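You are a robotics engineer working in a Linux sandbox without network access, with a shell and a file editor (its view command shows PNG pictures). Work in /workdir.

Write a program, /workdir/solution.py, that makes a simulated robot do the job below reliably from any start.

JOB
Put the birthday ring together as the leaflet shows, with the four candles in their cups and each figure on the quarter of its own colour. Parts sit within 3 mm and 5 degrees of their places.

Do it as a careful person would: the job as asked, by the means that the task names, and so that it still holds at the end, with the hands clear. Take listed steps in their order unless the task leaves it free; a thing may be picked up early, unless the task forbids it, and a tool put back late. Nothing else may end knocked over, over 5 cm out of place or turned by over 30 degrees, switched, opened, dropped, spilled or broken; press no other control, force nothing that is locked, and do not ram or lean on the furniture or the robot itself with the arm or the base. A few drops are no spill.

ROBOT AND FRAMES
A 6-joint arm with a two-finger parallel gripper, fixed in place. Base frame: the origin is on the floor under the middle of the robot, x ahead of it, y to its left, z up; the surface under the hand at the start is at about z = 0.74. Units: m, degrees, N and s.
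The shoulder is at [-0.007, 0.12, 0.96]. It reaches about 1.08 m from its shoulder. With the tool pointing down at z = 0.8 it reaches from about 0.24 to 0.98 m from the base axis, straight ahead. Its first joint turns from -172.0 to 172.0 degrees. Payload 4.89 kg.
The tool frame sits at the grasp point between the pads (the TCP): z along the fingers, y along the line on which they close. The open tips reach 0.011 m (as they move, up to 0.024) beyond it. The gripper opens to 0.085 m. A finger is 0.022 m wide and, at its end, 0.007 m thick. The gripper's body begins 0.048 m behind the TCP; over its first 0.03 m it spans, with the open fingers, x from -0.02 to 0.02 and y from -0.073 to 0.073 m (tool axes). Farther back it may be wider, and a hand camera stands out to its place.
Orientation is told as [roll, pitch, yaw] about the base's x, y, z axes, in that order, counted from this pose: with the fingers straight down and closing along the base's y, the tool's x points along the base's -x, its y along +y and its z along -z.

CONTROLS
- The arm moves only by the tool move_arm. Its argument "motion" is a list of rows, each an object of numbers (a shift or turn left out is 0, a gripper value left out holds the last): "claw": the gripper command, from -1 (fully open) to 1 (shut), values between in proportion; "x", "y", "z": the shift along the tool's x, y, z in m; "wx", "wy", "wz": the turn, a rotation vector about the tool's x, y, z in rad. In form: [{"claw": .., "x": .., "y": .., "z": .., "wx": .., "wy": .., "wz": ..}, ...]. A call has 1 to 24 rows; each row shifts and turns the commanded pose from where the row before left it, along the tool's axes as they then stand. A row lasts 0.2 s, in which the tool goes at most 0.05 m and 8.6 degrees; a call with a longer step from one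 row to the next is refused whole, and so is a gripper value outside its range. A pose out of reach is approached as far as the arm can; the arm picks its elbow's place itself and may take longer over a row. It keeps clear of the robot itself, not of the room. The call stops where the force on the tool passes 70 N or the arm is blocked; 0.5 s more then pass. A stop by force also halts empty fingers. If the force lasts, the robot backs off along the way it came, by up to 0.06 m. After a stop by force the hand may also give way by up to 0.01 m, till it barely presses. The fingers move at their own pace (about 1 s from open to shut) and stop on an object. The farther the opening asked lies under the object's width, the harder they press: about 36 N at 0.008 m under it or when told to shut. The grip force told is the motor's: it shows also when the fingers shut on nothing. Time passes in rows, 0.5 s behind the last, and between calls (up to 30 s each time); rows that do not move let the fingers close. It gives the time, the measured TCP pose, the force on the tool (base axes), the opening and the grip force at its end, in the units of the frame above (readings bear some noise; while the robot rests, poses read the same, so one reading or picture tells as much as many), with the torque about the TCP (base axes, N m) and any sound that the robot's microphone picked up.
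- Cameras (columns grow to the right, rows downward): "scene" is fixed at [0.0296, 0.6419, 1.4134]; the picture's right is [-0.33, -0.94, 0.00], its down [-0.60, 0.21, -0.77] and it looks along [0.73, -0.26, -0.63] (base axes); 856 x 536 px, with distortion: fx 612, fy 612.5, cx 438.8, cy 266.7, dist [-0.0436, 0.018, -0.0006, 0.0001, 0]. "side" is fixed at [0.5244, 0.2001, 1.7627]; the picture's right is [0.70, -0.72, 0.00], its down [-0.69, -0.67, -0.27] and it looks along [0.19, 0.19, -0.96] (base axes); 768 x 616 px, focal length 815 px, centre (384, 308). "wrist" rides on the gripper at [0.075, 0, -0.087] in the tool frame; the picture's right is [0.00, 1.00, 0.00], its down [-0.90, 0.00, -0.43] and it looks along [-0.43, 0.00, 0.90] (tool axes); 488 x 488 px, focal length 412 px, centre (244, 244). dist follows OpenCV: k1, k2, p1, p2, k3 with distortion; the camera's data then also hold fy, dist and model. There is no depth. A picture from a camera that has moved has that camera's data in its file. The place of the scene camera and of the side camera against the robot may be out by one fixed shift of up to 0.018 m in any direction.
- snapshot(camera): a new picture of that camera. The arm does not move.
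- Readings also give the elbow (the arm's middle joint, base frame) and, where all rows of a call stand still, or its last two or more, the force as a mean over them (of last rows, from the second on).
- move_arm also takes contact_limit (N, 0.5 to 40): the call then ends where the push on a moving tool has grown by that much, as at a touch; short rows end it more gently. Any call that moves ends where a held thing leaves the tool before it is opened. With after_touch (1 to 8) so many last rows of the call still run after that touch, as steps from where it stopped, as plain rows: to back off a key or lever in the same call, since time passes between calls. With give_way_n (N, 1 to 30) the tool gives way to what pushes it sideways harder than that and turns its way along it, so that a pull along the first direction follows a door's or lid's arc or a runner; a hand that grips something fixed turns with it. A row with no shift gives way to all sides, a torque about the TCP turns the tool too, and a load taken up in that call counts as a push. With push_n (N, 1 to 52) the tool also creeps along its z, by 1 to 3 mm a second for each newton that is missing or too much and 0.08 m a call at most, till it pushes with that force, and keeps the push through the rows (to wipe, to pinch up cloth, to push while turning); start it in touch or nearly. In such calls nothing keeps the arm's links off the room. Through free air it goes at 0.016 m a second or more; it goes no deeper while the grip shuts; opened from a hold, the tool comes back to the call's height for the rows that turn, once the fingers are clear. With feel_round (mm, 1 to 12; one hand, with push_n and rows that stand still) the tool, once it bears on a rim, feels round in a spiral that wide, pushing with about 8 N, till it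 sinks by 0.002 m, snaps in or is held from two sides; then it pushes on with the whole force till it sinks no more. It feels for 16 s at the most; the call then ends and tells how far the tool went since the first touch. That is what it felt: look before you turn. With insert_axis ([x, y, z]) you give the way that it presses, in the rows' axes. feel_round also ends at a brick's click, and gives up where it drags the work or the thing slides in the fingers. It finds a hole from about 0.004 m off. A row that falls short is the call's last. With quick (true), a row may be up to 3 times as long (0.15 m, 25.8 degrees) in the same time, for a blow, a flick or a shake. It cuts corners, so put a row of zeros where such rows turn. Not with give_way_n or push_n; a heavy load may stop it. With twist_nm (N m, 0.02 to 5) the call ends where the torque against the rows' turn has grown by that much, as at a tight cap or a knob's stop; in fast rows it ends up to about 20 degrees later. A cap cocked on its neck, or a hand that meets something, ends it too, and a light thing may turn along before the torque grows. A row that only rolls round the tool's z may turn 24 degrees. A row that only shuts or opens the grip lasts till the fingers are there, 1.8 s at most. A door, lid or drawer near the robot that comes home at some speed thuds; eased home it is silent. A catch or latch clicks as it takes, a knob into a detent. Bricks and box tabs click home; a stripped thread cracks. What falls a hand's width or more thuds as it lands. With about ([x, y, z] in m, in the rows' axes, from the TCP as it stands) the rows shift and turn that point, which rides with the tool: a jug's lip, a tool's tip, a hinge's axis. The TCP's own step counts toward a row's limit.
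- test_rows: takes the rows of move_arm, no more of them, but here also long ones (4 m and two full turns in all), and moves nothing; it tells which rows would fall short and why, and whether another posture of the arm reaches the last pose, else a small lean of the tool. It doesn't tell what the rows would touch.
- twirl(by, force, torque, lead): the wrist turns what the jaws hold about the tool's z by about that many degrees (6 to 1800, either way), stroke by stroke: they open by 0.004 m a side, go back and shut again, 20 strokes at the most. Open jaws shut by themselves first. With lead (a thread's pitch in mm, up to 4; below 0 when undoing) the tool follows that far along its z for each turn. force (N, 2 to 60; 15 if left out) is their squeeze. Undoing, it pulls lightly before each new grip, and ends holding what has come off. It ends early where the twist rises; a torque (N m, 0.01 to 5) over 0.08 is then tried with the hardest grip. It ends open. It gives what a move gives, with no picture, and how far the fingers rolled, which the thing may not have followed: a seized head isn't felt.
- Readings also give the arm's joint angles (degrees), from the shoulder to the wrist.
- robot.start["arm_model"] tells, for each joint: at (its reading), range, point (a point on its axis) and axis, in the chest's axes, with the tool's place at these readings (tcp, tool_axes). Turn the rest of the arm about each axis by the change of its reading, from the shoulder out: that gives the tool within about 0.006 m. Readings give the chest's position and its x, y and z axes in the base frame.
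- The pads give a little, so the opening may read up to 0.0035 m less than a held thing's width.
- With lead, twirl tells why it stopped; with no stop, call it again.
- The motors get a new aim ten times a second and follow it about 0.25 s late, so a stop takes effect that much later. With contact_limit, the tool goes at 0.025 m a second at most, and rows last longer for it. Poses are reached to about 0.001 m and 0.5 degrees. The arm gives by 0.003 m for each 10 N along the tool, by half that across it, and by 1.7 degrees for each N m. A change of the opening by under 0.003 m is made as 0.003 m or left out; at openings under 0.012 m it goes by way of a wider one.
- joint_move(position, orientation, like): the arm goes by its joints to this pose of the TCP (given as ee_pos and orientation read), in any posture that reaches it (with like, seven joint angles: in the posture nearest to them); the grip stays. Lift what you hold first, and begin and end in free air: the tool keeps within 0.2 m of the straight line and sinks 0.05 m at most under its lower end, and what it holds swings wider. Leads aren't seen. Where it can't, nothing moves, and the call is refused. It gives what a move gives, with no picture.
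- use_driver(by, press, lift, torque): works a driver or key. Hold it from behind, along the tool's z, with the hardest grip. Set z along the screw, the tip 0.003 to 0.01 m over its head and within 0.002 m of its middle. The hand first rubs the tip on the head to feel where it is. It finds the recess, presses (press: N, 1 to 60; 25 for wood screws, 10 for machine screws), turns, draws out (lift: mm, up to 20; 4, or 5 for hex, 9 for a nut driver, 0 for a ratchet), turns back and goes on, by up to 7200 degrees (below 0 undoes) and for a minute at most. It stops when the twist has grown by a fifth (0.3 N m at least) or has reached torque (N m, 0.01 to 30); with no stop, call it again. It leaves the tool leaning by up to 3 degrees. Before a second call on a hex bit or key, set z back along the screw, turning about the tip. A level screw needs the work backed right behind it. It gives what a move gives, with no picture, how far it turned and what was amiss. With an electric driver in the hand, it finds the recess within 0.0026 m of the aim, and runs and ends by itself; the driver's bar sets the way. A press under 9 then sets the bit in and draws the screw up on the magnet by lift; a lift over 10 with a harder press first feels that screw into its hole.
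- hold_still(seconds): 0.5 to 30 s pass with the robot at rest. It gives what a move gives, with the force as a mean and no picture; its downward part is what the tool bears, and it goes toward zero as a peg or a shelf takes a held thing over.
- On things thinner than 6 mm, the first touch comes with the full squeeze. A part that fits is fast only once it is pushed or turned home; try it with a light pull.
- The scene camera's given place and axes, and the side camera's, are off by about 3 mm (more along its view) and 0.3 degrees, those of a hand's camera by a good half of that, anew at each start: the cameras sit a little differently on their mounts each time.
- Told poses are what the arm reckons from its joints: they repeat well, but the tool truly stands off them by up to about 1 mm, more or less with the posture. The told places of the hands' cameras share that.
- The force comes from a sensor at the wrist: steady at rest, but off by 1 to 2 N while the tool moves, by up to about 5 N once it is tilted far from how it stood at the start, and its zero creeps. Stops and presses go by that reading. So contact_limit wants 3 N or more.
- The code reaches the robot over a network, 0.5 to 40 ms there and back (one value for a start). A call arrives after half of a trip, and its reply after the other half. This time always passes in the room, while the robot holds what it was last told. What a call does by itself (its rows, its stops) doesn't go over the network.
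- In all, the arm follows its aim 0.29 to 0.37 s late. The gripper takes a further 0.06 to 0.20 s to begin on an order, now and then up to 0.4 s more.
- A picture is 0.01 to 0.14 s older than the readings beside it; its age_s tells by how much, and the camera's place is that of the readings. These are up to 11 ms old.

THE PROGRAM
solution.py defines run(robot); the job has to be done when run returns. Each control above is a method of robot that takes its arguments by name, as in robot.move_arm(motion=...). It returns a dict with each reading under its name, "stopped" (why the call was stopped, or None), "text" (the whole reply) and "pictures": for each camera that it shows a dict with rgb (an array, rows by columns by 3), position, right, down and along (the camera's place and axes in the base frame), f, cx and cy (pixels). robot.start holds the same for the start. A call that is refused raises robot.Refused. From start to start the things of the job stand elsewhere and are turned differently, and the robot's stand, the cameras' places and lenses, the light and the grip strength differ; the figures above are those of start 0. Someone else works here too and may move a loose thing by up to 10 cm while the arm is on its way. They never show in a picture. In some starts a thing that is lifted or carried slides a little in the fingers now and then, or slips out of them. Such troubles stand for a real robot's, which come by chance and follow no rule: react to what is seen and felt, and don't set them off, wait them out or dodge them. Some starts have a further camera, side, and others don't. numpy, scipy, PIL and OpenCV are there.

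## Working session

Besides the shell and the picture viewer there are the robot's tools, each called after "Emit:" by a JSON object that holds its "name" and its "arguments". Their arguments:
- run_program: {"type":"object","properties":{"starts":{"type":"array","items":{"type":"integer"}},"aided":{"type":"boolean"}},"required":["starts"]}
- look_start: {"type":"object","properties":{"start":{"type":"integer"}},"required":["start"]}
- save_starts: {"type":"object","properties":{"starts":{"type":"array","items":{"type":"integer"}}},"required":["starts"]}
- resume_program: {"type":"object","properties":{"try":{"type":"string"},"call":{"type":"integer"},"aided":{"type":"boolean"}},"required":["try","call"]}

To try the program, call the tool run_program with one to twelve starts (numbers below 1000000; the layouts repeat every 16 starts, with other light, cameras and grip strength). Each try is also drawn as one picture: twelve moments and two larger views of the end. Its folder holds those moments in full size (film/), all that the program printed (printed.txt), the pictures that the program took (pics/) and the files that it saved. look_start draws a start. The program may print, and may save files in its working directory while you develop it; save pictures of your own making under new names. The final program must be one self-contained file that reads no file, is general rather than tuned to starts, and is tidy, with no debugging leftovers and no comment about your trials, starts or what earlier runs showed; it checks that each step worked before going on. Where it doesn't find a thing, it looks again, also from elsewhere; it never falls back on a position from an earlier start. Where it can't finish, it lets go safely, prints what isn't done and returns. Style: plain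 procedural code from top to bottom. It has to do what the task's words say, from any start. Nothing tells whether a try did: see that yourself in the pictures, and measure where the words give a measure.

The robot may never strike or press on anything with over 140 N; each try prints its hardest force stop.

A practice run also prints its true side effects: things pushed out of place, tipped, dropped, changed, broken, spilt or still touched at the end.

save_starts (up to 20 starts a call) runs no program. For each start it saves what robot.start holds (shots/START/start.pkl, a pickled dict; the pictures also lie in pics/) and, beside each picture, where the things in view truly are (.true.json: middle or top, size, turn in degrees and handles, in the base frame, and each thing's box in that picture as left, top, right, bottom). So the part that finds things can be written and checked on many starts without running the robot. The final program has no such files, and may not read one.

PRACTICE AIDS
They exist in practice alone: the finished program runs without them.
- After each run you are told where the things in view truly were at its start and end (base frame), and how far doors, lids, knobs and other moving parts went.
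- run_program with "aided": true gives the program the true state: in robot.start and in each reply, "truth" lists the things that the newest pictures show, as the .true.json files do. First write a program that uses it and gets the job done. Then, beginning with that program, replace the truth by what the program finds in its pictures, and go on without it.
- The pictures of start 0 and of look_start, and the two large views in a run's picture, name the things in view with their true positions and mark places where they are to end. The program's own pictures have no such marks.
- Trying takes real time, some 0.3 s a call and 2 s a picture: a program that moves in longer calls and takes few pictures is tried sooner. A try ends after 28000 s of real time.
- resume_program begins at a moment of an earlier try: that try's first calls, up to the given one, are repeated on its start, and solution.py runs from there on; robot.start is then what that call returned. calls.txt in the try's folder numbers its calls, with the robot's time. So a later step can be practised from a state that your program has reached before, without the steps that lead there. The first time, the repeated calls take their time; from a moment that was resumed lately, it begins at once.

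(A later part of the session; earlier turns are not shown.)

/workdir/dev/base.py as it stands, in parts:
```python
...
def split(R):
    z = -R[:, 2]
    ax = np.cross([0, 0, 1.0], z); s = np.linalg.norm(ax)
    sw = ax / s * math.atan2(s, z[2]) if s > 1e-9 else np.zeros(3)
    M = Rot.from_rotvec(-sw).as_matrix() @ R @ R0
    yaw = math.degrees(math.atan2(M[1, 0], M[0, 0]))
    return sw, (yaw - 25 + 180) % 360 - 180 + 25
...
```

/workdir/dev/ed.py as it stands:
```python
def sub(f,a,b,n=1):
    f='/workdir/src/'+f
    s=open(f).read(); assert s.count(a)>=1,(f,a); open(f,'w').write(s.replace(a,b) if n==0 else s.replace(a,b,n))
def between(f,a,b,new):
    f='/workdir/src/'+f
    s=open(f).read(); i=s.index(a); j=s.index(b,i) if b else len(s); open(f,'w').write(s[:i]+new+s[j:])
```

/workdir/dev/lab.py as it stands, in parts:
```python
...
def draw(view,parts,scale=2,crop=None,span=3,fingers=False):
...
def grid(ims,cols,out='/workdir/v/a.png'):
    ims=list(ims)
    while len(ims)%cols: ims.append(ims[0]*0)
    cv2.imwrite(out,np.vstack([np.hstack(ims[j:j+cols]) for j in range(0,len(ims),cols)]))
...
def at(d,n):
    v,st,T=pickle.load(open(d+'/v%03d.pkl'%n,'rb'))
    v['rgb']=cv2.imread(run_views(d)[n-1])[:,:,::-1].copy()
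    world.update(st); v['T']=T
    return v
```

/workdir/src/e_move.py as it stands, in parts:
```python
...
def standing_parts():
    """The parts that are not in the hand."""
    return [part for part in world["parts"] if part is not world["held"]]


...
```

```bash
cd /workdir; grep -E "STEP|SET|FELT|in hand|gripped|gauged|TROUBLE|  seat|refit red|stock red|picture|ring share" runs/014_start9/log.txt | awk '/STEP \(.quarter., .yellow/{exit} {print}' | tr '\n' '~' | sed -E 's/( picture [0-9]+~)+( picture [0-9]+~)/\2/g' | tr '~' '\n' | cut -c1-230; for s in 0 11; do grep -B4 -E "TROUBLE" runs/014_start$s/log.txt | cut -c1-200; done
```

```text
 picture 18
 stock red quarter p [0.7051 0.3823 0.74  ] tilt 0.0 yaw -55.88 None None 0.99 TRUE err [-0.2  0.4  0. ] tilt 0 yaw -56.0
STEP ('quarter', 'red') red quarter p [0.7051 0.3823 0.74  ] tilt 0.0 yaw -55.88 cost 0.00 (0, 0, 90) True seat [0.5951 0.2523 0.74  ] time 54.5 8
 picture 19
  refit red quarter p [0.7039 0.3836 0.74  ] tilt 0.0 yaw -56.91 share 0.47 seen 307 moved [-0.36  0.01 -0.  ] TRUE err [-0.7  0.6 -0. ] tilt 0 yaw -56.0
TROUBLE the red quarter is not where it was 69.0
 picture 23
 stock red quarter p [0.7048 0.3816 0.74  ] tilt 0.0 yaw -55.62 None None 0.89 TRUE err [-0.8  0.1 -0. ] tilt 0 yaw -56.0
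 picture 41
  refit red quarter p [0.7026 0.3809 0.74  ] tilt 0.0 yaw -55.73 share 0.92 seen 973 moved [-2.07 -0.83 -0.  ] TRUE err [-2.9 -0.7 -0. ] tilt 0 yaw -56.0
 stock red quarter p [0.7026 0.3809 0.74  ] tilt 0.0 yaw -55.73 None None 0.89 TRUE err [-2.9 -0.7 -0. ] tilt 0 yaw -56.0
STEP ('quarter', 'red') red quarter p [0.7026 0.3809 0.74  ] tilt 0.0 yaw -55.73 cost 0.00 (0, 0, 90) True seat [0.5926 0.2509 0.74  ] time 147.9 12
 picture 42
  refit red quarter p [0.7039 0.383  0.74  ] tilt 0.0 yaw -56.79 share 0.52 seen 326 moved [ 2.23  0.67 -0.  ] TRUE err [-0.7  0.1 -0. ] tilt 0 yaw -56.0
 picture 43
  refit red quarter p [0.7039 0.3834 0.74  ] tilt 0.0 yaw -57.13 share 0.44 seen 517 moved [ 0.22 -0.1  -0.  ] TRUE err [-0.5  0.  -0. ] tilt 0 yaw -56.0
TROUBLE the red quarter is not between the fingers 161.0
 picture 47
 stock red quarter p [0.7049 0.3816 0.74  ] tilt 0.0 yaw -55.62 None None 0.90 TRUE err [-0.7  0.  -0. ] tilt 0 yaw -56.0
 picture 65
  refit red quarter p [0.7029 0.3811 0.74  ] tilt 0.0 yaw -55.53 share 0.94 seen 971 moved [-2.03 -0.37 -0.  ] TRUE err [-2.7 -0.3 -0. ] tilt 0 yaw -56.0
 stock red quarter p [0.7029 0.3811 0.74  ] tilt 0.0 yaw -55.53 None None 0.90 TRUE err [-2.7 -0.3 -0. ] tilt 0 yaw -56.0
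STEP ('quarter', 'red') red quarter p [0.7029 0.3811 0.74  ] tilt 0.0 yaw -55.53 cost 0.00 (180, 0, 90) True seat [0.5929 0.2511 0.74  ] time 242.6 16
 picture 66
  refit red quarter p [0.7057 0.3798 0.74  ] tilt 0.0 yaw -54.83 share 0.61 seen 315 moved [ 2.17 -0.43 -0.  ] TRUE err [-0.5 -0.9 -0. ] tilt 0 yaw -56.0
 picture 67
  refit red quarter p [0.7061 0.3794 0.74  ] tilt 0.0 yaw -54.64 share 0.50 seen 520 moved [ 0.18 -0.14 -0.  ] TRUE err [-0.3 -1.  -0. ] tilt 0 yaw -56.0
TROUBLE the red quarter is not between the fingers 255.8
 picture 71
 stock red quarter p [0.7048 0.3818 0.74  ] tilt 0.0 yaw -55.66 None None 0.86 TRUE err [-0.7  0.2 -0. ] tilt 0 yaw -56.0
 picture 89
  refit red quarter p [0.7031 0.3811 0.74  ] tilt 0.0 yaw -55.68 share 0.94 seen 964 moved [-1.69 -0.74 -0.  ] TRUE err [-2.4 -0.5 -0. ] tilt 0 yaw -56.0
 stock red quarter p [0.7031 0.3811 0.74  ] tilt 0.0 yaw -55.68 None None 0.86 TRUE err [-2.4 -0.5 -0. ] tilt 0 yaw -56.0
STEP ('quarter', 'red') red quarter p [0.7031 0.3811 0.74  ] tilt 0.0 yaw -55.68 cost 0.64 (0, 0, 106) True seat [0.5931 0.2511 0.74  ] time 335.9 22
 picture 90
  refit red quarter p [0.7042 0.3827 0.74  ] tilt 0.0 yaw -54.78 share 0.59 seen 311 moved [ 0.28  2.72 -0.  ] TRUE err [-2.1  2.1 -0. ] tilt 0 yaw -56.0
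 picture 91
  refit red quarter p [0.7043 0.3823 0.74  ] tilt 0.0 yaw -54.58 share 0.51 seen 461 moved [-0.08 -0.08 -0.  ] TRUE err [-2.1  2.  -0. ] tilt 0 yaw -56.0
  gripped [-17.79 -28.61  25.08] 0.0512
 picture 92
  in hand red quarter kept 0.34 seen 98 [-18.03 -28.63  25.07] [0.   0.01 0.63] TRUE err [-1.5  2.4  0.5] tilt 0 yaw -57.0 | free 0.90 [-20.09 -28.33  28.66] [ 0.02 -0.06  1.59] apart 6.6 SLID
 picture 93
SET red quarter 4 left [ 0.28 -0.19 -3.2 ] F [-0.1  0.3 -0.2]
 picture 94
  seat red quarter p [0.593  0.2512 0.7373] tilt 0.5 yaw -55.71 share 0.95 seen 299 [-0.06  0.07 -2.67] TRUE err [ 0.6  0.6 -3.4] tilt 0 yaw -56.0
TROUBLE the red quarter does not sit home 368.9
 picture 98
 stock red quarter p [0.5923 0.2507 0.74  ] tilt 0.0 yaw -55.66 None ('quarter', 'red') 0.84 TRUE err [-0.3  0.1  0. ] tilt 0 yaw -56.0
 picture 116
  refit red quarter p [0.5914 0.2504 0.74  ] tilt 0.0 yaw -55.57 share 0.74 seen 1030 moved [-0.96 -0.13 -0.  ] TRUE err [-1.2 -0.  -0. ] tilt 0 yaw -56.0
 stock red quarter p [0.5914 0.2504 0.74  ] tilt 0.0 yaw -55.57 None ('quarter', 'red') 0.84 TRUE err [-1.2 -0.  -0. ] tilt 0 yaw -56.0
 picture 123
  move 6 {} t 682.7 [0.6505 0.1974 0.8858] [0.5, -14.9, 109.6] err [-1.85  1.44 -0.47] [ 0.18  0.11 -0.37] F [0.2, -1.1, 0.6] [0.14, 0.04, -0.01] w 0.0255 0.0 
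 picture 108
  ring share 0.95 seen 519 [[0.1, -0.1], [0.1, -0.1], [0.2, -0.1], [0.2, -0.1]]
    ['[0.7 0.9 0. ] tilt 0 yaw -49.0', '[ 0.6  0.  -0. ] tilt 0 yaw 39.0', '[ 1.5  0.1 -0. ] tilt 0 yaw 130.0', '[ 0.6  0.4 -0. ] tilt 0 yaw -141.0']
TROUBLE the candle does not sit home 682.7
  move 6 {} t 684.0 [0.5418 0.2224 0.889 ] [-0.1, 0.2, 104.4] err [-1.25 -0.39 -0.4 ] [-0.04  0.08 -0.45] F [0.4, 0.6, -1.0] [-0.09, 0.06, -0.01] w 0.0256 0.1 
 picture 108
  ring share 0.97 seen 451 [[0.3, -0.1], [0.4, 0.1], [0.2, 0.1], [0.1, -0.1]]
    ['[ 0.8 -0.4  0. ] tilt 0 yaw -54.0', '[ 1.6 -1.   0. ] tilt 0 yaw 36.0', '[ 1.2 -1.  -0. ] tilt 0 yaw 126.0', '[ 0.7 -1.3 -0. ] tilt 0 yaw -144.0']
TROUBLE the candle does not sit home 684.0
```

```bash
cd /workdir && grep -E "^ stock|^boards|calibrated|examined|STEP \(.cup" runs/014_start9/log.txt | grep -E "cup|calib|boards" | cut -c1-170 | head -60; grep -h calibrated runs/01[34]*/log.txt; cat > dev/t21.py <<'E'
exec(open('/workdir/dev/lab.py').read())
ims=[]
for a in sys.argv[1:]:
    d,ns=a.split(':')
    for n in ns.split(','):
        v=at('runs/'+d,int(n)); ims.append(draw(v,standing_parts(),scale=1))
grid(ims,min(4,len(ims)))
E
python3 dev/t21.py 014_start0:108 014_start11:108 014_start9:19,43
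```

```text
boards [(array([0.9234586 , 0.17723151, 0.74      ]), array([[ 0.70710678, -0.70710678,  0.        ],
 stock cup p [0.5765 0.4881 0.759 ] tilt 0.0 yaw -63.44 True None 0.97 TRUE err [-0.5  0.1 -0. ] tilt 0 yaw -45.0
 stock cup p [0.6217 0.5333 0.759 ] tilt 0.0 yaw -92.65 True None 0.97 TRUE err [-0.3  0.3 -0. ] tilt 0 yaw -45.0
 stock cup p [0.5311 0.4427 0.759 ] tilt 0.0 yaw -96.98 True None 0.93 TRUE err [-0.9 -0.3 -0. ] tilt 0 yaw -45.0
 stock cup p [0.7086 0.6215 0.7481] tilt 73.3 yaw 44.18 None None 0.59 TRUE err [-0.1  1.8 -5.2] tilt 66 yaw -39.0
 stock cup p [0.5787 0.4855 0.759 ] tilt 0.0 yaw -57.86 True None 0.97 TRUE err [ 1.7 -2.5 -0.1] tilt 0 yaw -45.0
 stock cup p [0.6217 0.5333 0.759 ] tilt 0.0 yaw -92.65 True None 0.97 TRUE err [-0.3  0.3 -0. ] tilt 0 yaw -45.0
 stock cup p [0.5311 0.4427 0.759 ] tilt 0.0 yaw -96.98 True None 0.93 TRUE err [-0.9 -0.3 -0. ] tilt 0 yaw -45.0
 stock cup p [0.7076 0.622  0.7481] tilt 72.0 yaw 45.39 None None 0.59 TRUE err [-1.1  2.3 -5.2] tilt 66 yaw -39.0
 stock cup p [0.576  0.4873 0.759 ] tilt 0.0 yaw -41.14 True None 0.97 TRUE err [-1.  -0.7 -0.1] tilt 0 yaw -45.0
 stock cup p [0.6209 0.5324 0.759 ] tilt 0.0 yaw -14.30 True None 0.97 TRUE err [-1.1 -0.6 -0.1] tilt 0 yaw -45.0
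 stock cup p [0.5309 0.4423 0.759 ] tilt 0.0 yaw -41.94 True None 0.93 TRUE err [-1.1 -0.7 -0.1] tilt 0 yaw -45.0
 stock cup p [0.7088 0.6216 0.7482] tilt 69.9 yaw 43.33 None None 0.59 TRUE err [ 0.1  1.9 -5.2] tilt 66 yaw -39.0
 stock cup p [0.5788 0.4858 0.759 ] tilt 0.0 yaw -40.98 True None 0.97 TRUE err [ 1.8 -2.2 -0.1] tilt 0 yaw -45.0
 stock cup p [0.6209 0.5324 0.759 ] tilt 0.0 yaw -14.30 True None 0.97 TRUE err [-1.1 -0.6 -0.1] tilt 0 yaw -45.0
 stock cup p [0.5309 0.4423 0.759 ] tilt 0.0 yaw -41.94 True None 0.93 TRUE err [-1.1 -0.7 -0.1] tilt 0 yaw -45.0
 stock cup p [0.7078 0.6222 0.7483] tilt 68.8 yaw 43.91 None None 0.59 TRUE err [-0.9  2.5 -5.1] tilt 66 yaw -39.0
 stock cup p [0.576  0.4874 0.759 ] tilt 0.0 yaw -35.21 True None 0.97 TRUE err [-1.  -0.6 -0.1] tilt 0 yaw -45.0
 stock cup p [0.6208 0.5325 0.759 ] tilt 0.0 yaw -32.69 True None 0.97 TRUE err [-1.2 -0.5 -0.1] tilt 0 yaw -45.0
 stock cup p [0.5308 0.4423 0.759 ] tilt 0.0 yaw -71.25 True None 0.93 TRUE err [-1.2 -0.7 -0.1] tilt 0 yaw -45.0
 stock cup p [0.7089 0.6213 0.7487] tilt 68.0 yaw 42.68 None None 0.59 TRUE err [ 0.2  1.6 -4.7] tilt 66 yaw -39.0
 stock cup p [0.5787 0.4854 0.759 ] tilt 0.0 yaw -36.03 True None 0.97 TRUE err [ 1.7 -2.6 -0.1] tilt 0 yaw -45.0
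 stock cup p [0.6208 0.5325 0.759 ] tilt 0.0 yaw -32.69 True None 0.97 TRUE err [-1.2 -0.5 -0.1] tilt 0 yaw -45.0
 stock cup p [0.5308 0.4423 0.759 ] tilt 0.0 yaw -71.25 True None 0.93 TRUE err [-1.2 -0.7 -0.1] tilt 0 yaw -45.0
 stock cup p [0.708  0.6215 0.7487] tilt 67.8 yaw 43.21 None None 0.59 TRUE err [-0.8  1.9 -4.7] tilt 66 yaw -39.0
 stock cup p [0.5762 0.4873 0.759 ] tilt 0.0 yaw -46.46 True None 0.97 TRUE err [-0.8 -0.7 -0.1] tilt 0 yaw -45.0
 stock cup p [0.6212 0.5323 0.759 ] tilt 0.0 yaw -47.68 True None 0.97 TRUE err [-0.8 -0.7 -0.1] tilt 0 yaw -45.0
 stock cup p [0.5307 0.4423 0.759 ] tilt 0.0 yaw -56.67 True None 0.93 TRUE err [-1.3 -0.7 -0.1] tilt 0 yaw -45.0
 stock cup p [0.7089 0.6214 0.7489] tilt 67.6 yaw 42.98 None None 0.59 TRUE err [ 0.1  1.7 -4.5] tilt 66 yaw -39.0
 stock cup p [0.5774 0.4836 0.759 ] tilt 0.0 yaw -36.16 True None 0.97 TRUE err [ 0.4 -4.4 -0.1] tilt 0 yaw -45.0
 stock cup p [0.6221 0.5282 0.759 ] tilt 0.0 yaw -26.11 True None 0.97 TRUE err [ 0.1 -4.8 -0.1] tilt 0 yaw -45.0
 stock cup p [0.5323 0.4387 0.759 ] tilt 0.0 yaw -36.28 True None 0.93 TRUE err [ 0.3 -4.3 -0.1] tilt 0 yaw -45.0
 stock cup p [0.7084 0.6217 0.7489] tilt 67.3 yaw 41.46 None None 0.59 TRUE err [-0.4  2.1 -4.5] tilt 66 yaw -39.0
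 stock cup p [0.5762 0.4873 0.759 ] tilt 0.0 yaw -34.28 True None 0.97 TRUE err [-0.8 -0.7 -0.1] tilt 0 yaw -45.0
 stock cup p [0.621  0.5323 0.759 ] tilt 0.0 yaw -11.37 True None 0.97 TRUE err [-1.  -0.7 -0.1] tilt 0 yaw -45.0
 stock cup p [0.5306 0.4425 0.759 ] tilt 0.0 yaw -15.41 True None 0.93 TRUE err [-1.4 -0.5 -0.1] tilt 0 yaw -45.0
 stock cup p [0.709  0.6212 0.7489] tilt 66.9 yaw 41.86 None None 0.59 TRUE err [ 0.3  1.6 -4.5] tilt 66 yaw -39.0
calibrated 7 0.9812206572769953 [-0.39  1.69 -2.71] [ 0.019 -0.019 -0.007] TRUE err [ 0.5  0.1 -0. ] tilt 0 yaw -56.0
  examined cup p [0.7093 0.6201 0.7528] tilt 65.9 yaw 41.15 0.51 TRUE err [ 0.5  0.4 -0.7] tilt 66 yaw -39.0
STEP ('cup', 'red') cup p [0.7093 0.6201 0.7528] tilt 65.9 yaw 41.15 cost 2.18 (0, 5, 0) False seat [0.6808 0.2693 0.762 ] time 600.2 30
 stock cup p [0.5754 0.4887 0.759 ] tilt 0.0 yaw 31.84 True None 0.97 TRUE err [-1.6  0.7 -0.1] tilt 0 yaw -45.0
 stock cup p [0.6199 0.5343 0.759 ] tilt 0.0 yaw 47.96 True None 0.97 TRUE err [-2.1  1.3 -0.1] tilt 0 yaw -45.0
 stock cup p [0.5308 0.4433 0.759 ] tilt 0.0 yaw -33.48 True None 0.93 TRUE err [-1.2  0.3 -0.1] tilt 0 yaw -45.0
 stock cup p [0.2476 0.5171 0.7528] tilt 65.6 yaw 64.09 None None 0.57 TRUE err [ 0.2  0.2 -0.7] tilt 66 yaw -16.0
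  examined cup p [0.2477 0.5168 0.7524] tilt 66.9 yaw 64.31 0.48 TRUE err [ 0.3 -0.  -1. ] tilt 66 yaw -16.0
STEP ('cup', 'red') cup p [0.2477 0.5168 0.7524] tilt 66.9 yaw 64.31 cost 1.51 (0, -25, 0) True seat [0.6808 0.2693 0.762 ] time 659.3 32
STEP ('cup', 'yellow') cup p [0.6199 0.5343 0.759 ] tilt 0.0 yaw 47.96 cost 0.01 (45, 0, 0) True seat [0.5732 0.3405 0.762 ] time 690.8 33
STEP ('cup', 'green') cup p [0.5754 0.4887 0.759 ] tilt 0.0 yaw 31.84 cost 0.01 (45, 0, 0) True seat [0.505  0.2318 0.762 ] time 722.4 34
STEP ('cup', 'blue') cup p [0.5308 0.4433 0.759 ] tilt 0.0 yaw -33.48 cost 0.01 (45, 0, 0) True seat [0.6101 0.1638 0.762 ] time 761.4 35
calibrated 7 0.9653041825095057 [0.13 1.02 0.1 ] [ 0.061  0.012 -0.012] TRUE err [-0.9  0.5  0. ] tilt 0 yaw -60.0
calibrated 7 0.9748913568324481 [1.35 1.22 1.37] [ 0.053 -0.003 -0.018] TRUE err [-0.4  0.4  0. ] tilt 0 yaw -52.0
calibrated 7 0.9504483246814536 [ 2.13 -0.46 -1.7 ] [ 0.109  0.021 -0.039] TRUE err [ 0.3 -0.3 -0. ] tilt 0 yaw -33.0
calibrated 7 0.9812048192771085 [-0.62 -1.    2.39] [0.033 0.163 0.079] TRUE err [0.7 0.5 0. ] tilt 0 yaw -47.0
calibrated 7 0.9351145038167938 [2.22 0.53 0.87] [-0.058  0.022  0.004] TRUE err [0.2 0.5 0. ] tilt 0 yaw -48.0
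calibrated 7 0.9149139579349904 [1.36 1.48 0.26] [0.075 0.101 0.013] TRUE err [ 1.2 -0.8 -0. ] tilt 0 yaw -54.0
calibrated 7 0.9697986577181208 [1.27 1.42 1.31] [0.114 0.009 0.013] TRUE err [-0.9  0.6  0. ] tilt 0 yaw -52.0
calibrated 7 0.9636792452830188 [-0.71  0.6  -0.26] [ 0.087 -0.022  0.007] TRUE err [ 1.1  0.8 -0. ] tilt 0 yaw -76.0
calibrated 7 0.9812206572769953 [-0.39  1.69 -2.71] [ 0.019 -0.019 -0.007] TRUE err [ 0.5  0.1 -0. ] tilt 0 yaw -56.0
```

View /workdir/v/a.png

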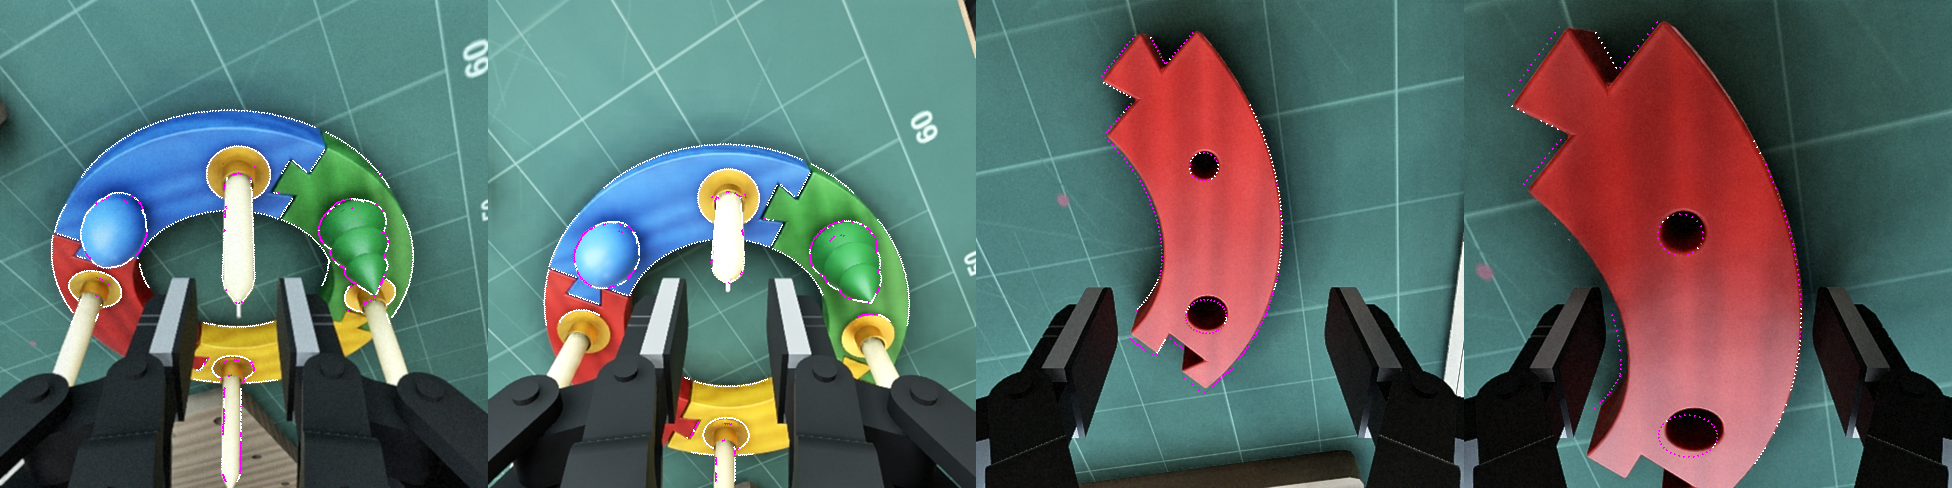

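```bash
cd /workdir && awk '/ picture 23$/{f=1} / picture 24$/{f=0} f' runs/014_start9/log.txt | grep -v "  move" | cut -c1-160; for s in 3 0 4 11; do echo == $s; grep -E "STEP|SET|FELT|gauged|SLID|TROUBLE|examined" runs/014_start$s/log.txt | grep -E "SET|FELT|gauged|SLID|TROUBLE|examined|False" | awk '/^SET/{printf "%s:%s ", $2 $3, $0~/ 10 left| 7 left/?"HARD":""; next} {print substr($0,1,200)}'; echo; done
```

```text
 picture 23
  refit yellow quarter p [0.4455 0.5375 0.759 ] tilt 0.0 yaw -44.77 share 0.00 seen 0 moved [0. 0. 0.] TRUE err [ 0.2  0.6 -0. ] tilt 0 yaw -45.0
  refit green quarter p [0.9208 0.1316 0.759 ] tilt 0.0 yaw -47.87 share 0.30 seen 191 moved [-1.1   1.61 -0.  ] TRUE err [-1.5  2.6  0. ] tilt 0 yaw -45.0
  refit blue quarter p [0.5101 0.597  0.759 ] tilt 0.0 yaw -45.23 share 1.00 seen 100 moved [ 1.14 -5.08 -0.  ] TRUE err [ 1.2 -4.3 -0. ] tilt 0 yaw -45.0
  refit toadstool p [0.8532 0.1269 0.759 ] tilt 0.0 yaw -128.48 share 0.79 seen 24 moved [ 0.4   0.41 -0.  ] TRUE err [-0.8  0.9  0.3] tilt 0 yaw -45.0
  refit cup p [0.5787 0.4855 0.759 ] tilt 0.0 yaw -57.86 share 0.92 seen 60 moved [ 2.16 -2.53 -0.  ] TRUE err [ 1.7 -2.5 -0.1] tilt 0 yaw -45.0
  refit cup p [0.622  0.5312 0.759 ] tilt 0.0 yaw -47.01 share 0.96 seen 23 moved [ 0.38 -2.12 -0.  ] TRUE err [ 0.  -1.8 -0.1] tilt 0 yaw -45.0
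  refit spruce p [0.9172 0.0634 0.759 ] tilt 0.0 yaw -122.61 share 0.00 seen 0 moved [0. 0. 0.] TRUE err [-0.8  1.4  0.6] tilt 0 yaw -45.0
  refit candle p [0.887 0.27  0.759] tilt 0.0 yaw 143.44 share 0.89 seen 161 moved [ 0.36  0.62 -0.  ] TRUE err [-0.  1. -0.] tilt 0 yaw -45.0
  refit candle p [0.842  0.2246 0.759 ] tilt 0.0 yaw 171.90 share 0.96 seen 105 moved [ 2.19  1.06 -0.  ] TRUE err [ 1.   1.6 -0. ] tilt 0 yaw -45.0
  refit candle p [0.7955 0.1786 0.759 ] tilt 0.0 yaw 112.19 share 0.00 seen 0 moved [0. 0. 0.] TRUE err [-0.5  0.6  0. ] tilt 0 yaw -45.0
  refit candle p [0.9307 0.316  0.759 ] tilt 0.0 yaw 163.78 share 0.87 seen 173 moved [-0.34  1.57 -0.  ] TRUE err [-1.3  2.  -0. ] tilt 0 yaw -45.0
  refit cup p [0.7076 0.622  0.7481] tilt 72.0 yaw 45.39 share 0.61 seen 148 moved [-1.    0.49  0.03] TRUE err [-1.1  2.3 -5.2] tilt 66 yaw -39.0
 stock yellow quarter p [0.4455 0.5375 0.759 ] tilt 0.0 yaw -44.77 None None 0.98 TRUE err [ 0.2  0.6 -0. ] tilt 0 yaw -45.0
 stock blue quarter p [0.5101 0.597  0.759 ] tilt 0.0 yaw -45.23 None None 0.98 TRUE err [ 1.2 -4.3 -0. ] tilt 0 yaw -45.0
 stock toadstool p [0.8528 0.1265 0.759 ] tilt 0.0 yaw -127.21 True None 0.88 TRUE err [-1.2  0.5  0.3] tilt 0 yaw -45.0
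 stock beehive p [0.4117 0.5679 0.759 ] tilt 0.0 yaw -117.65 True None 0.95 TRUE err [-0.3 -0.1 -0.4] tilt 0 yaw -45.0
 stock cup p [0.5787 0.4855 0.759 ] tilt 0.0 yaw -57.86 True None 0.97 TRUE err [ 1.7 -2.5 -0.1] tilt 0 yaw -45.0
 stock cup p [0.6217 0.5333 0.759 ] tilt 0.0 yaw -92.65 True None 0.97 TRUE err [-0.3  0.3 -0. ] tilt 0 yaw -45.0
 stock cup p [0.5311 0.4427 0.759 ] tilt 0.0 yaw -96.98 True None 0.93 TRUE err [-0.9 -0.3 -0. ] tilt 0 yaw -45.0
 stock spruce p [0.9172 0.0634 0.759 ] tilt 0.0 yaw -122.61 True None 0.95 TRUE err [-0.8  1.4  0.6] tilt 0 yaw -45.0
 stock egg p [0.4717 0.5079 0.759 ] tilt 0.0 yaw -64.84 True None 0.94 TRUE err [-0.3 -0.1  0.6] tilt 0 yaw -45.0
 stock candle p [0.887 0.27  0.759] tilt 0.0 yaw 143.44 True None 0.98 TRUE err [-0.  1. -0.] tilt 0 yaw -45.0
 stock candle p [0.842  0.2246 0.759 ] tilt 0.0 yaw 171.90 True None 0.99 TRUE err [ 1.   1.6 -0. ] tilt 0 yaw -45.0
 stock candle p [0.7955 0.1786 0.759 ] tilt 0.0 yaw 112.19 True None 0.96 TRUE err [-0.5  0.6  0. ] tilt 0 yaw -45.0
 stock candle p [0.9307 0.316  0.759 ] tilt 0.0 yaw 163.78 True None 0.99 TRUE err [-1.3  2.  -0. ] tilt 0 yaw -45.0
 stock cup p [0.7076 0.622  0.7481] tilt 72.0 yaw 45.39 None None 0.59 TRUE err [-1.1  2.3 -5.2] tilt 66 yaw -39.0
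 stock red quarter p [0.7048 0.3816 0.74  ] tilt 0.0 yaw -55.62 None None 0.89 TRUE err [-0.8  0.1 -0. ] tilt 0 yaw -56.0
== 3
redquarter: yellowquarter:   in hand green quarter kept 0.57 seen 130 [  0.27 -25.7   24.81] [ 0.    0.02 -0.55] TRUE err [ 0.1  0.1 -0.3] tilt 0 yaw 128.0 | free 0.98 [  0.47 -26.07  23.51] [ 0.12 -0.23 -0.07] apart 3.6 SLID
greenquarter: bluequarter: cup4: cup4: cup4: cup4: cup10:HARD FELT left -1.8
toadstool4: beehive4: beehive10:HARD spruce4: egg4: candle4: candle4: candle4: candle4: 
== 0
redquarter: yellowquarter: greenquarter: greenquarter:HARD   in hand blue quarter kept 0.31 seen 123 [  0.23 -25.54  24.82] [ 0.   -0.   -0.29] TRUE err [ 0.4 -0.   2.9] tilt 1 yaw -138.0 | free 0.86 [  0.53 -25.61  28.11] [ 0.39 -1.12 -0.53] apart 6.2 SLID
bluequarter: cup4: cup4: cup4: cup4: cup10:HARD FELT left -0.98
toadstool4: beehive4:   examined spruce p [0.7827 0.127  0.7538] tilt 0.7 yaw 151.66 0.76 TRUE err [1.5 0.2 0.4] tilt 0 yaw -31.0
spruce4: egg4: candle4: candle4: candle4: candle4: TROUBLE the candle does not sit home 682.7

== 4
redquarter: yellowquarter: greenquarter: bluequarter: cup4: cup4: cup4: cup4:   examined toadstool p [ 0.6508 -0.0031  0.751 ] tilt 74.2 yaw 42.68 0.95 TRUE err [ 1.9  0.3 -0.1] tilt 74 yaw -50.0
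toadstool4: beehive4: spruce4: egg4: candle4: candle4: candle10:HARD candle4: candle4: 
== 11
  in hand red quarter kept 0.72 seen 144 [ -0.03 -26.98  25.08] [-0.    0.   -0.22] TRUE err [-1.4 -0.3  0.3] tilt 0 yaw -54.0 | free 0.89 [ -0.15 -27.25  25.78] [ 0.53 -0.32 -0.34] apart 6.4 SLID
redquarter: yellowquarter: greenquarter: bluequarter:   examined cup p [0.6342 0.6612 0.7552] tilt 16.2 yaw 5.07 0.86 TRUE err [ 1.9 -0.8  0.2] tilt 16 yaw -142.0
cup4: cup4: cup4: cup4: cup10:HARD toadstool4: toadstool10:HARD beehive4: beehive10:HARD spruce4: egg4: candle4: candle4: candle4: candle4: TROUBLE the candle does not sit home 684.0
```

```bash
cd /workdir && for s in 3 0 11; do echo == $s; awk '/STEP \(.cup., .blue/{f=1} /STEP \(.toad/{f=0} f' runs/014_start$s/log.txt | grep -E "STEP|SET|FELT|in hand|ring share|^    \[|  line|contact_limit|push_n|  seat" | cut -c1-250 | tail -n +4; done
```

```text
== 3
  in hand cup kept 0.85 seen 73 [-0.26 -0.14 41.93] [ 0.    0.06 -0.  ] TRUE err [-1.   0.5  0.4] tilt 0 yaw 15.0 | free 0.96 [-1.13 -0.13 43.  ] [ 0.09 -0.84 -0.  ] apart 1.2 
  ring share 0.88 seen 413 [[-0.3, 0.2], [-0.4, -0.5], [0.3, -0.5], [0.4, 0.2]]
    ['[-1.4  0.5  0. ] tilt 0 yaw -52.0', '[-1.8 -0.2  0. ] tilt 0 yaw 37.0', '[-0.9 -0.5 -0. ] tilt 0 yaw 128.0', '[-0.4  0.3 -0. ] tilt 0 yaw -143.0']
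  move 5 {'contact_limit': 4} t 362.7 [0.5353 0.2495 0.808 ] [0.1, 0.3, 107.1] err [-0.42  1.39  0.6 ] [-0.3   0.11  0.16] F [-0.2, -0.1, -0.1] [0.03, -0.05, 0.01] w 0.017 33.4 
  ring share 0.93 seen 604 [[0.1, 0.0], [0.1, 0.1], [-0.0, 0.1], [-0.0, 0.0]]
    ['[-1.3  0.5  0. ] tilt 0 yaw -52.0', '[-1.7 -0.1  0. ] tilt 0 yaw 37.0', '[-1.  -0.3 -0. ] tilt 0 yaw 128.0', '[-0.4  0.3 -0. ] tilt 0 yaw -143.0']
  line [-0.31  1.25] 0.0
  line [0.09 0.45] 0.0
  line [ 0.02 -0.17] 0.0
  move 23 {'contact_limit': 4} t 367.1 [0.5359 0.2486 0.8014] [0.0, 0.3, 107.1] err [ 0.01  1.86 23.5 ] [-0.27  0.02  0.16] F [-0.2, 0.5, -0.1] [-0.05, -0.03, 0.02] w 0.017 33.1 stopped in row 8: the force on the tool changed by as much as was asked;
SET cup 4 left [ 0.19  0.25 11.5 ] F [-0.2  0.5 -0.1]
  move 19 {'contact_limit': 10} t 368.8 [0.5357 0.2487 0.801 ] [0.1, 0.3, 107.1] err [-0.19  1.96 23.1 ] [-0.3   0.11  0.16] F [0.2, 0.2, -0.5] [-0.04, 0.03, 0.02] w 0.017 33.3 stopped in row 6: the force on the tool changed by as much as was asked; 
SET cup 10 left [-0.08  0.33 11.1 ] F [ 0.2  0.2 -0.5]
  move 1 {'push_n': 10, 'feel_round': 3, 'insert_axis': [-0.00523596383141958, -0.0017453044413689096, 0.9999847691815926]} t 386.9 [0.5346 0.2455 0.7881] [-0.3, 0.1, 106.3] err [ -1.29  -1.24 -12.9 ] [ 0.   -0.21 -0.64] F [4.1, -0.6, 8.3] [-0.04, 0.
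FELT left -1.8
  ring share 0.81 seen 345 [[3.1, -3.6], [3.5, -0.5], [0.4, -0.0], [-0.0, -3.2]]
    ['[-2.2  0.1  0. ] tilt 0 yaw -54.0', '[-2.4 -0.7  0. ] tilt 0 yaw 36.0', '[-1.3 -0.4 -0. ] tilt 0 yaw 126.0', '[-0.3  0.3 -0. ] tilt 0 yaw -144.0']
  seat cup p [0.5348 0.2458 0.762 ] tilt 0.5 yaw -83.00 share 1.00 seen 127 [-0.48 -0.06 -0.04] TRUE err [-1.2  0.8 -0.1] tilt 0 yaw 14.0
== 0
  in hand cup kept 0.81 seen 74 [ 0.12  0.04 42.08] [0.03 0.01 0.  ] TRUE err [-0.1  0.3 -0.4] tilt 1 yaw 21.0 | free 0.86 [-1.03 -0.01 43.36] [ 0.06 -1.4   0.  ] apart 1.1 
  ring share 0.85 seen 404 [[0.7, -0.3], [0.7, -0.2], [0.7, -0.2], [0.7, -0.3]]
    ['[ 0.2 -0.6  0. ] tilt 0 yaw -48.0', '[1.1 0.2 0. ] tilt 0 yaw 42.0', '[ 1.4 -0.5 -0. ] tilt 0 yaw 132.0', '[ 0.3 -0.  -0. ] tilt 0 yaw -138.0']
  move 5 {'contact_limit': 4} t 357.0 [0.6446 0.2147 0.8085] [0.3, 0.5, 110.7] err [-1.72  1.44  0.91] [-0.39  0.14 -0.43] F [0.2, -0.4, 0.7] [0.06, 0.03, 0.0] w 0.0171 28.3 
  ring share 0.90 seen 606 [[-0.2, 0.0], [-0.2, -0.1], [-0.0, -0.1], [-0.0, -0.0]]
    ['[ 0.1 -0.5  0. ] tilt 0 yaw -48.0', '[0.9 0.1 0. ] tilt 0 yaw 42.0', '[ 1.2 -0.5 -0. ] tilt 0 yaw 132.0', '[ 0.2 -0.1 -0. ] tilt 0 yaw -138.0']
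  line [-1.8   1.06] 0.0
  line [-0.53  0.33] 0.0
  line [-0.33  0.13] 0.0
  line [ 0.07 -0.77] 0.0
  line [-0.13 -0.07] 0.0
  move 23 {'contact_limit': 4} t 363.9 [0.6466 0.2136 0.8013] [0.3, 0.5, 110.7] err [-1.78  0.94 23.22] [-0.39  0.14 -0.43] F [0.0, -0.1, 0.4] [0.04, 0.01, 0.01] w 0.0171 28.2 stopped in row 9: the force on the tool changed by as much as was asked; t
SET cup 4 left [ 0.17  0.13 11.22] F [ 0.  -0.1  0.4]
  move 18 {'contact_limit': 10} t 365.5 [0.6466 0.2135 0.8005] [0.3, 0.5, 110.7] err [-1.78  0.84 22.42] [-0.39  0.14 -0.43] F [-0.3, -0.2, 0.5] [0.03, -0.03, 0.0] w 0.0171 28.7 stopped in row 6: the force on the tool changed by as much as was asked;
SET cup 10 left [ 0.17  0.03 10.42] F [-0.3 -0.2  0.5]
  move 1 {'push_n': 10, 'feel_round': 3, 'insert_axis': [-0.008726535498373936, -0.005235764461960769, 0.9999482158335474]} t 383.6 [0.6439 0.2148 0.7891] [0.0, 0.4, 109.9] err [ -4.48   2.14 -11.4 ] [-0.19 -0.1  -1.22] F [-0.6, -5.2, 8.0] [0.07, -0.
FELT left -0.98
  ring share 0.64 seen 372 [[3.1, -1.4], [3.4, 2.9], [-1.0, 3.2], [-1.3, -1.1]]
    ['[-0.   0.3  0. ] tilt 0 yaw -49.0', '[1.1 0.7 0. ] tilt 0 yaw 39.0', '[ 1.4  0.5 -0. ] tilt 0 yaw 131.0', '[ 0.5  0.4 -0. ] tilt 0 yaw -141.0']
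  seat cup p [0.6443 0.2137 0.7634] tilt 0.5 yaw 127.06 share 1.00 seen 127 [-0.28  0.27  1.37] TRUE err [ 0.3 -0.3  1.3] tilt 0 yaw 20.0
== 11
  in hand cup kept 0.92 seen 73 [ 0.17  0.16 42.1 ] [-0.01  0.09 -0.  ] TRUE err [ 0.5 -0.3  0.2] tilt 0 yaw 18.0 | free 0.93 [-1.03  0.12 43.59] [-0.03 -1.18 -0.  ] apart 1.6 
  ring share 0.92 seen 434 [[-0.2, 0.2], [-0.3, -0.3], [0.2, -0.4], [0.2, 0.1]]
    ['[ 0.2 -0.2  0. ] tilt 0 yaw -54.0', '[ 0.9 -1.1  0. ] tilt 0 yaw 36.0', '[ 1.3 -1.  -0. ] tilt 0 yaw 126.0', '[ 0.5 -0.9 -0. ] tilt 0 yaw -144.0']
  move 5 {'contact_limit': 4} t 385.9 [0.5414 0.2215 0.808 ] [0.2, 0.3, 104.7] err [-0.74 -1.53  0.4 ] [-0.36  0.23 -0.21] F [0.1, 0.3, -0.2] [-0.06, 0.01, 0.02] w 0.0173 17.8 
  ring share 0.94 seen 613 [[0.0, 0.0], [0.0, 0.0], [0.0, 0.0], [0.0, 0.0]]
    ['[ 0.3 -0.2  0. ] tilt 0 yaw -54.0', '[ 0.9 -1.1  0. ] tilt 0 yaw 36.0', '[ 1.4 -0.9 -0. ] tilt 0 yaw 126.0', '[ 0.6 -0.9 -0. ] tilt 0 yaw -144.0']
  line [-0.85 -2.  ] 0.0
  line [-0.63 -0.02] 0.0
  line [ 0.07 -0.42] 0.0
  line [ 0.07 -0.32] 0.0
  move 23 {'contact_limit': 4} t 391.6 [0.5424 0.2231 0.8011] [0.2, 0.3, 104.7] err [-0.88 -1.89 23.  ] [-0.36  0.23 -0.21] F [0.3, 0.6, -1.0] [-0.11, 0.05, 0.0] w 0.0173 17.6 stopped in row 9: the force on the tool changed by as much as was asked; t
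SET cup 4 left [ 0.07 -0.22 11.  ] F [ 0.3  0.6 -1. ]
  move 18 {'contact_limit': 10} t 394.9 [0.5422 0.2233 0.7897] [0.2, 0.3, 104.7] err [-1.08 -1.69 11.6 ] [-0.36  0.23 -0.21] F [0.0, 0.9, 0.1] [-0.12, 0.02, 0.01] w 0.0173 18.0 stopped in row 14: the force on the tool changed by as much as was asked;
SET cup 10 left [-0.13 -0.02 -0.4 ] F [0.  0.9 0.1]
  ring share 0.94 seen 354 [[0.2, -0.1], [0.2, -0.1], [0.2, -0.1], [0.2, -0.1]]
    ['[ 0.5 -0.3  0. ] tilt 0 yaw -54.0', '[ 1.2 -1.3  0. ] tilt 0 yaw 36.0', '[ 1.7 -1.  -0. ] tilt 0 yaw 126.0', '[ 0.7 -1.1 -0. ] tilt 0 yaw -144.0']
  seat cup p [0.5423 0.2226 0.7623] tilt 0.5 yaw -59.79 share 1.00 seen 127 [0.02 0.02 0.31] TRUE err [ 0.3 -0.3  0.3] tilt 0 yaw 18.0
```

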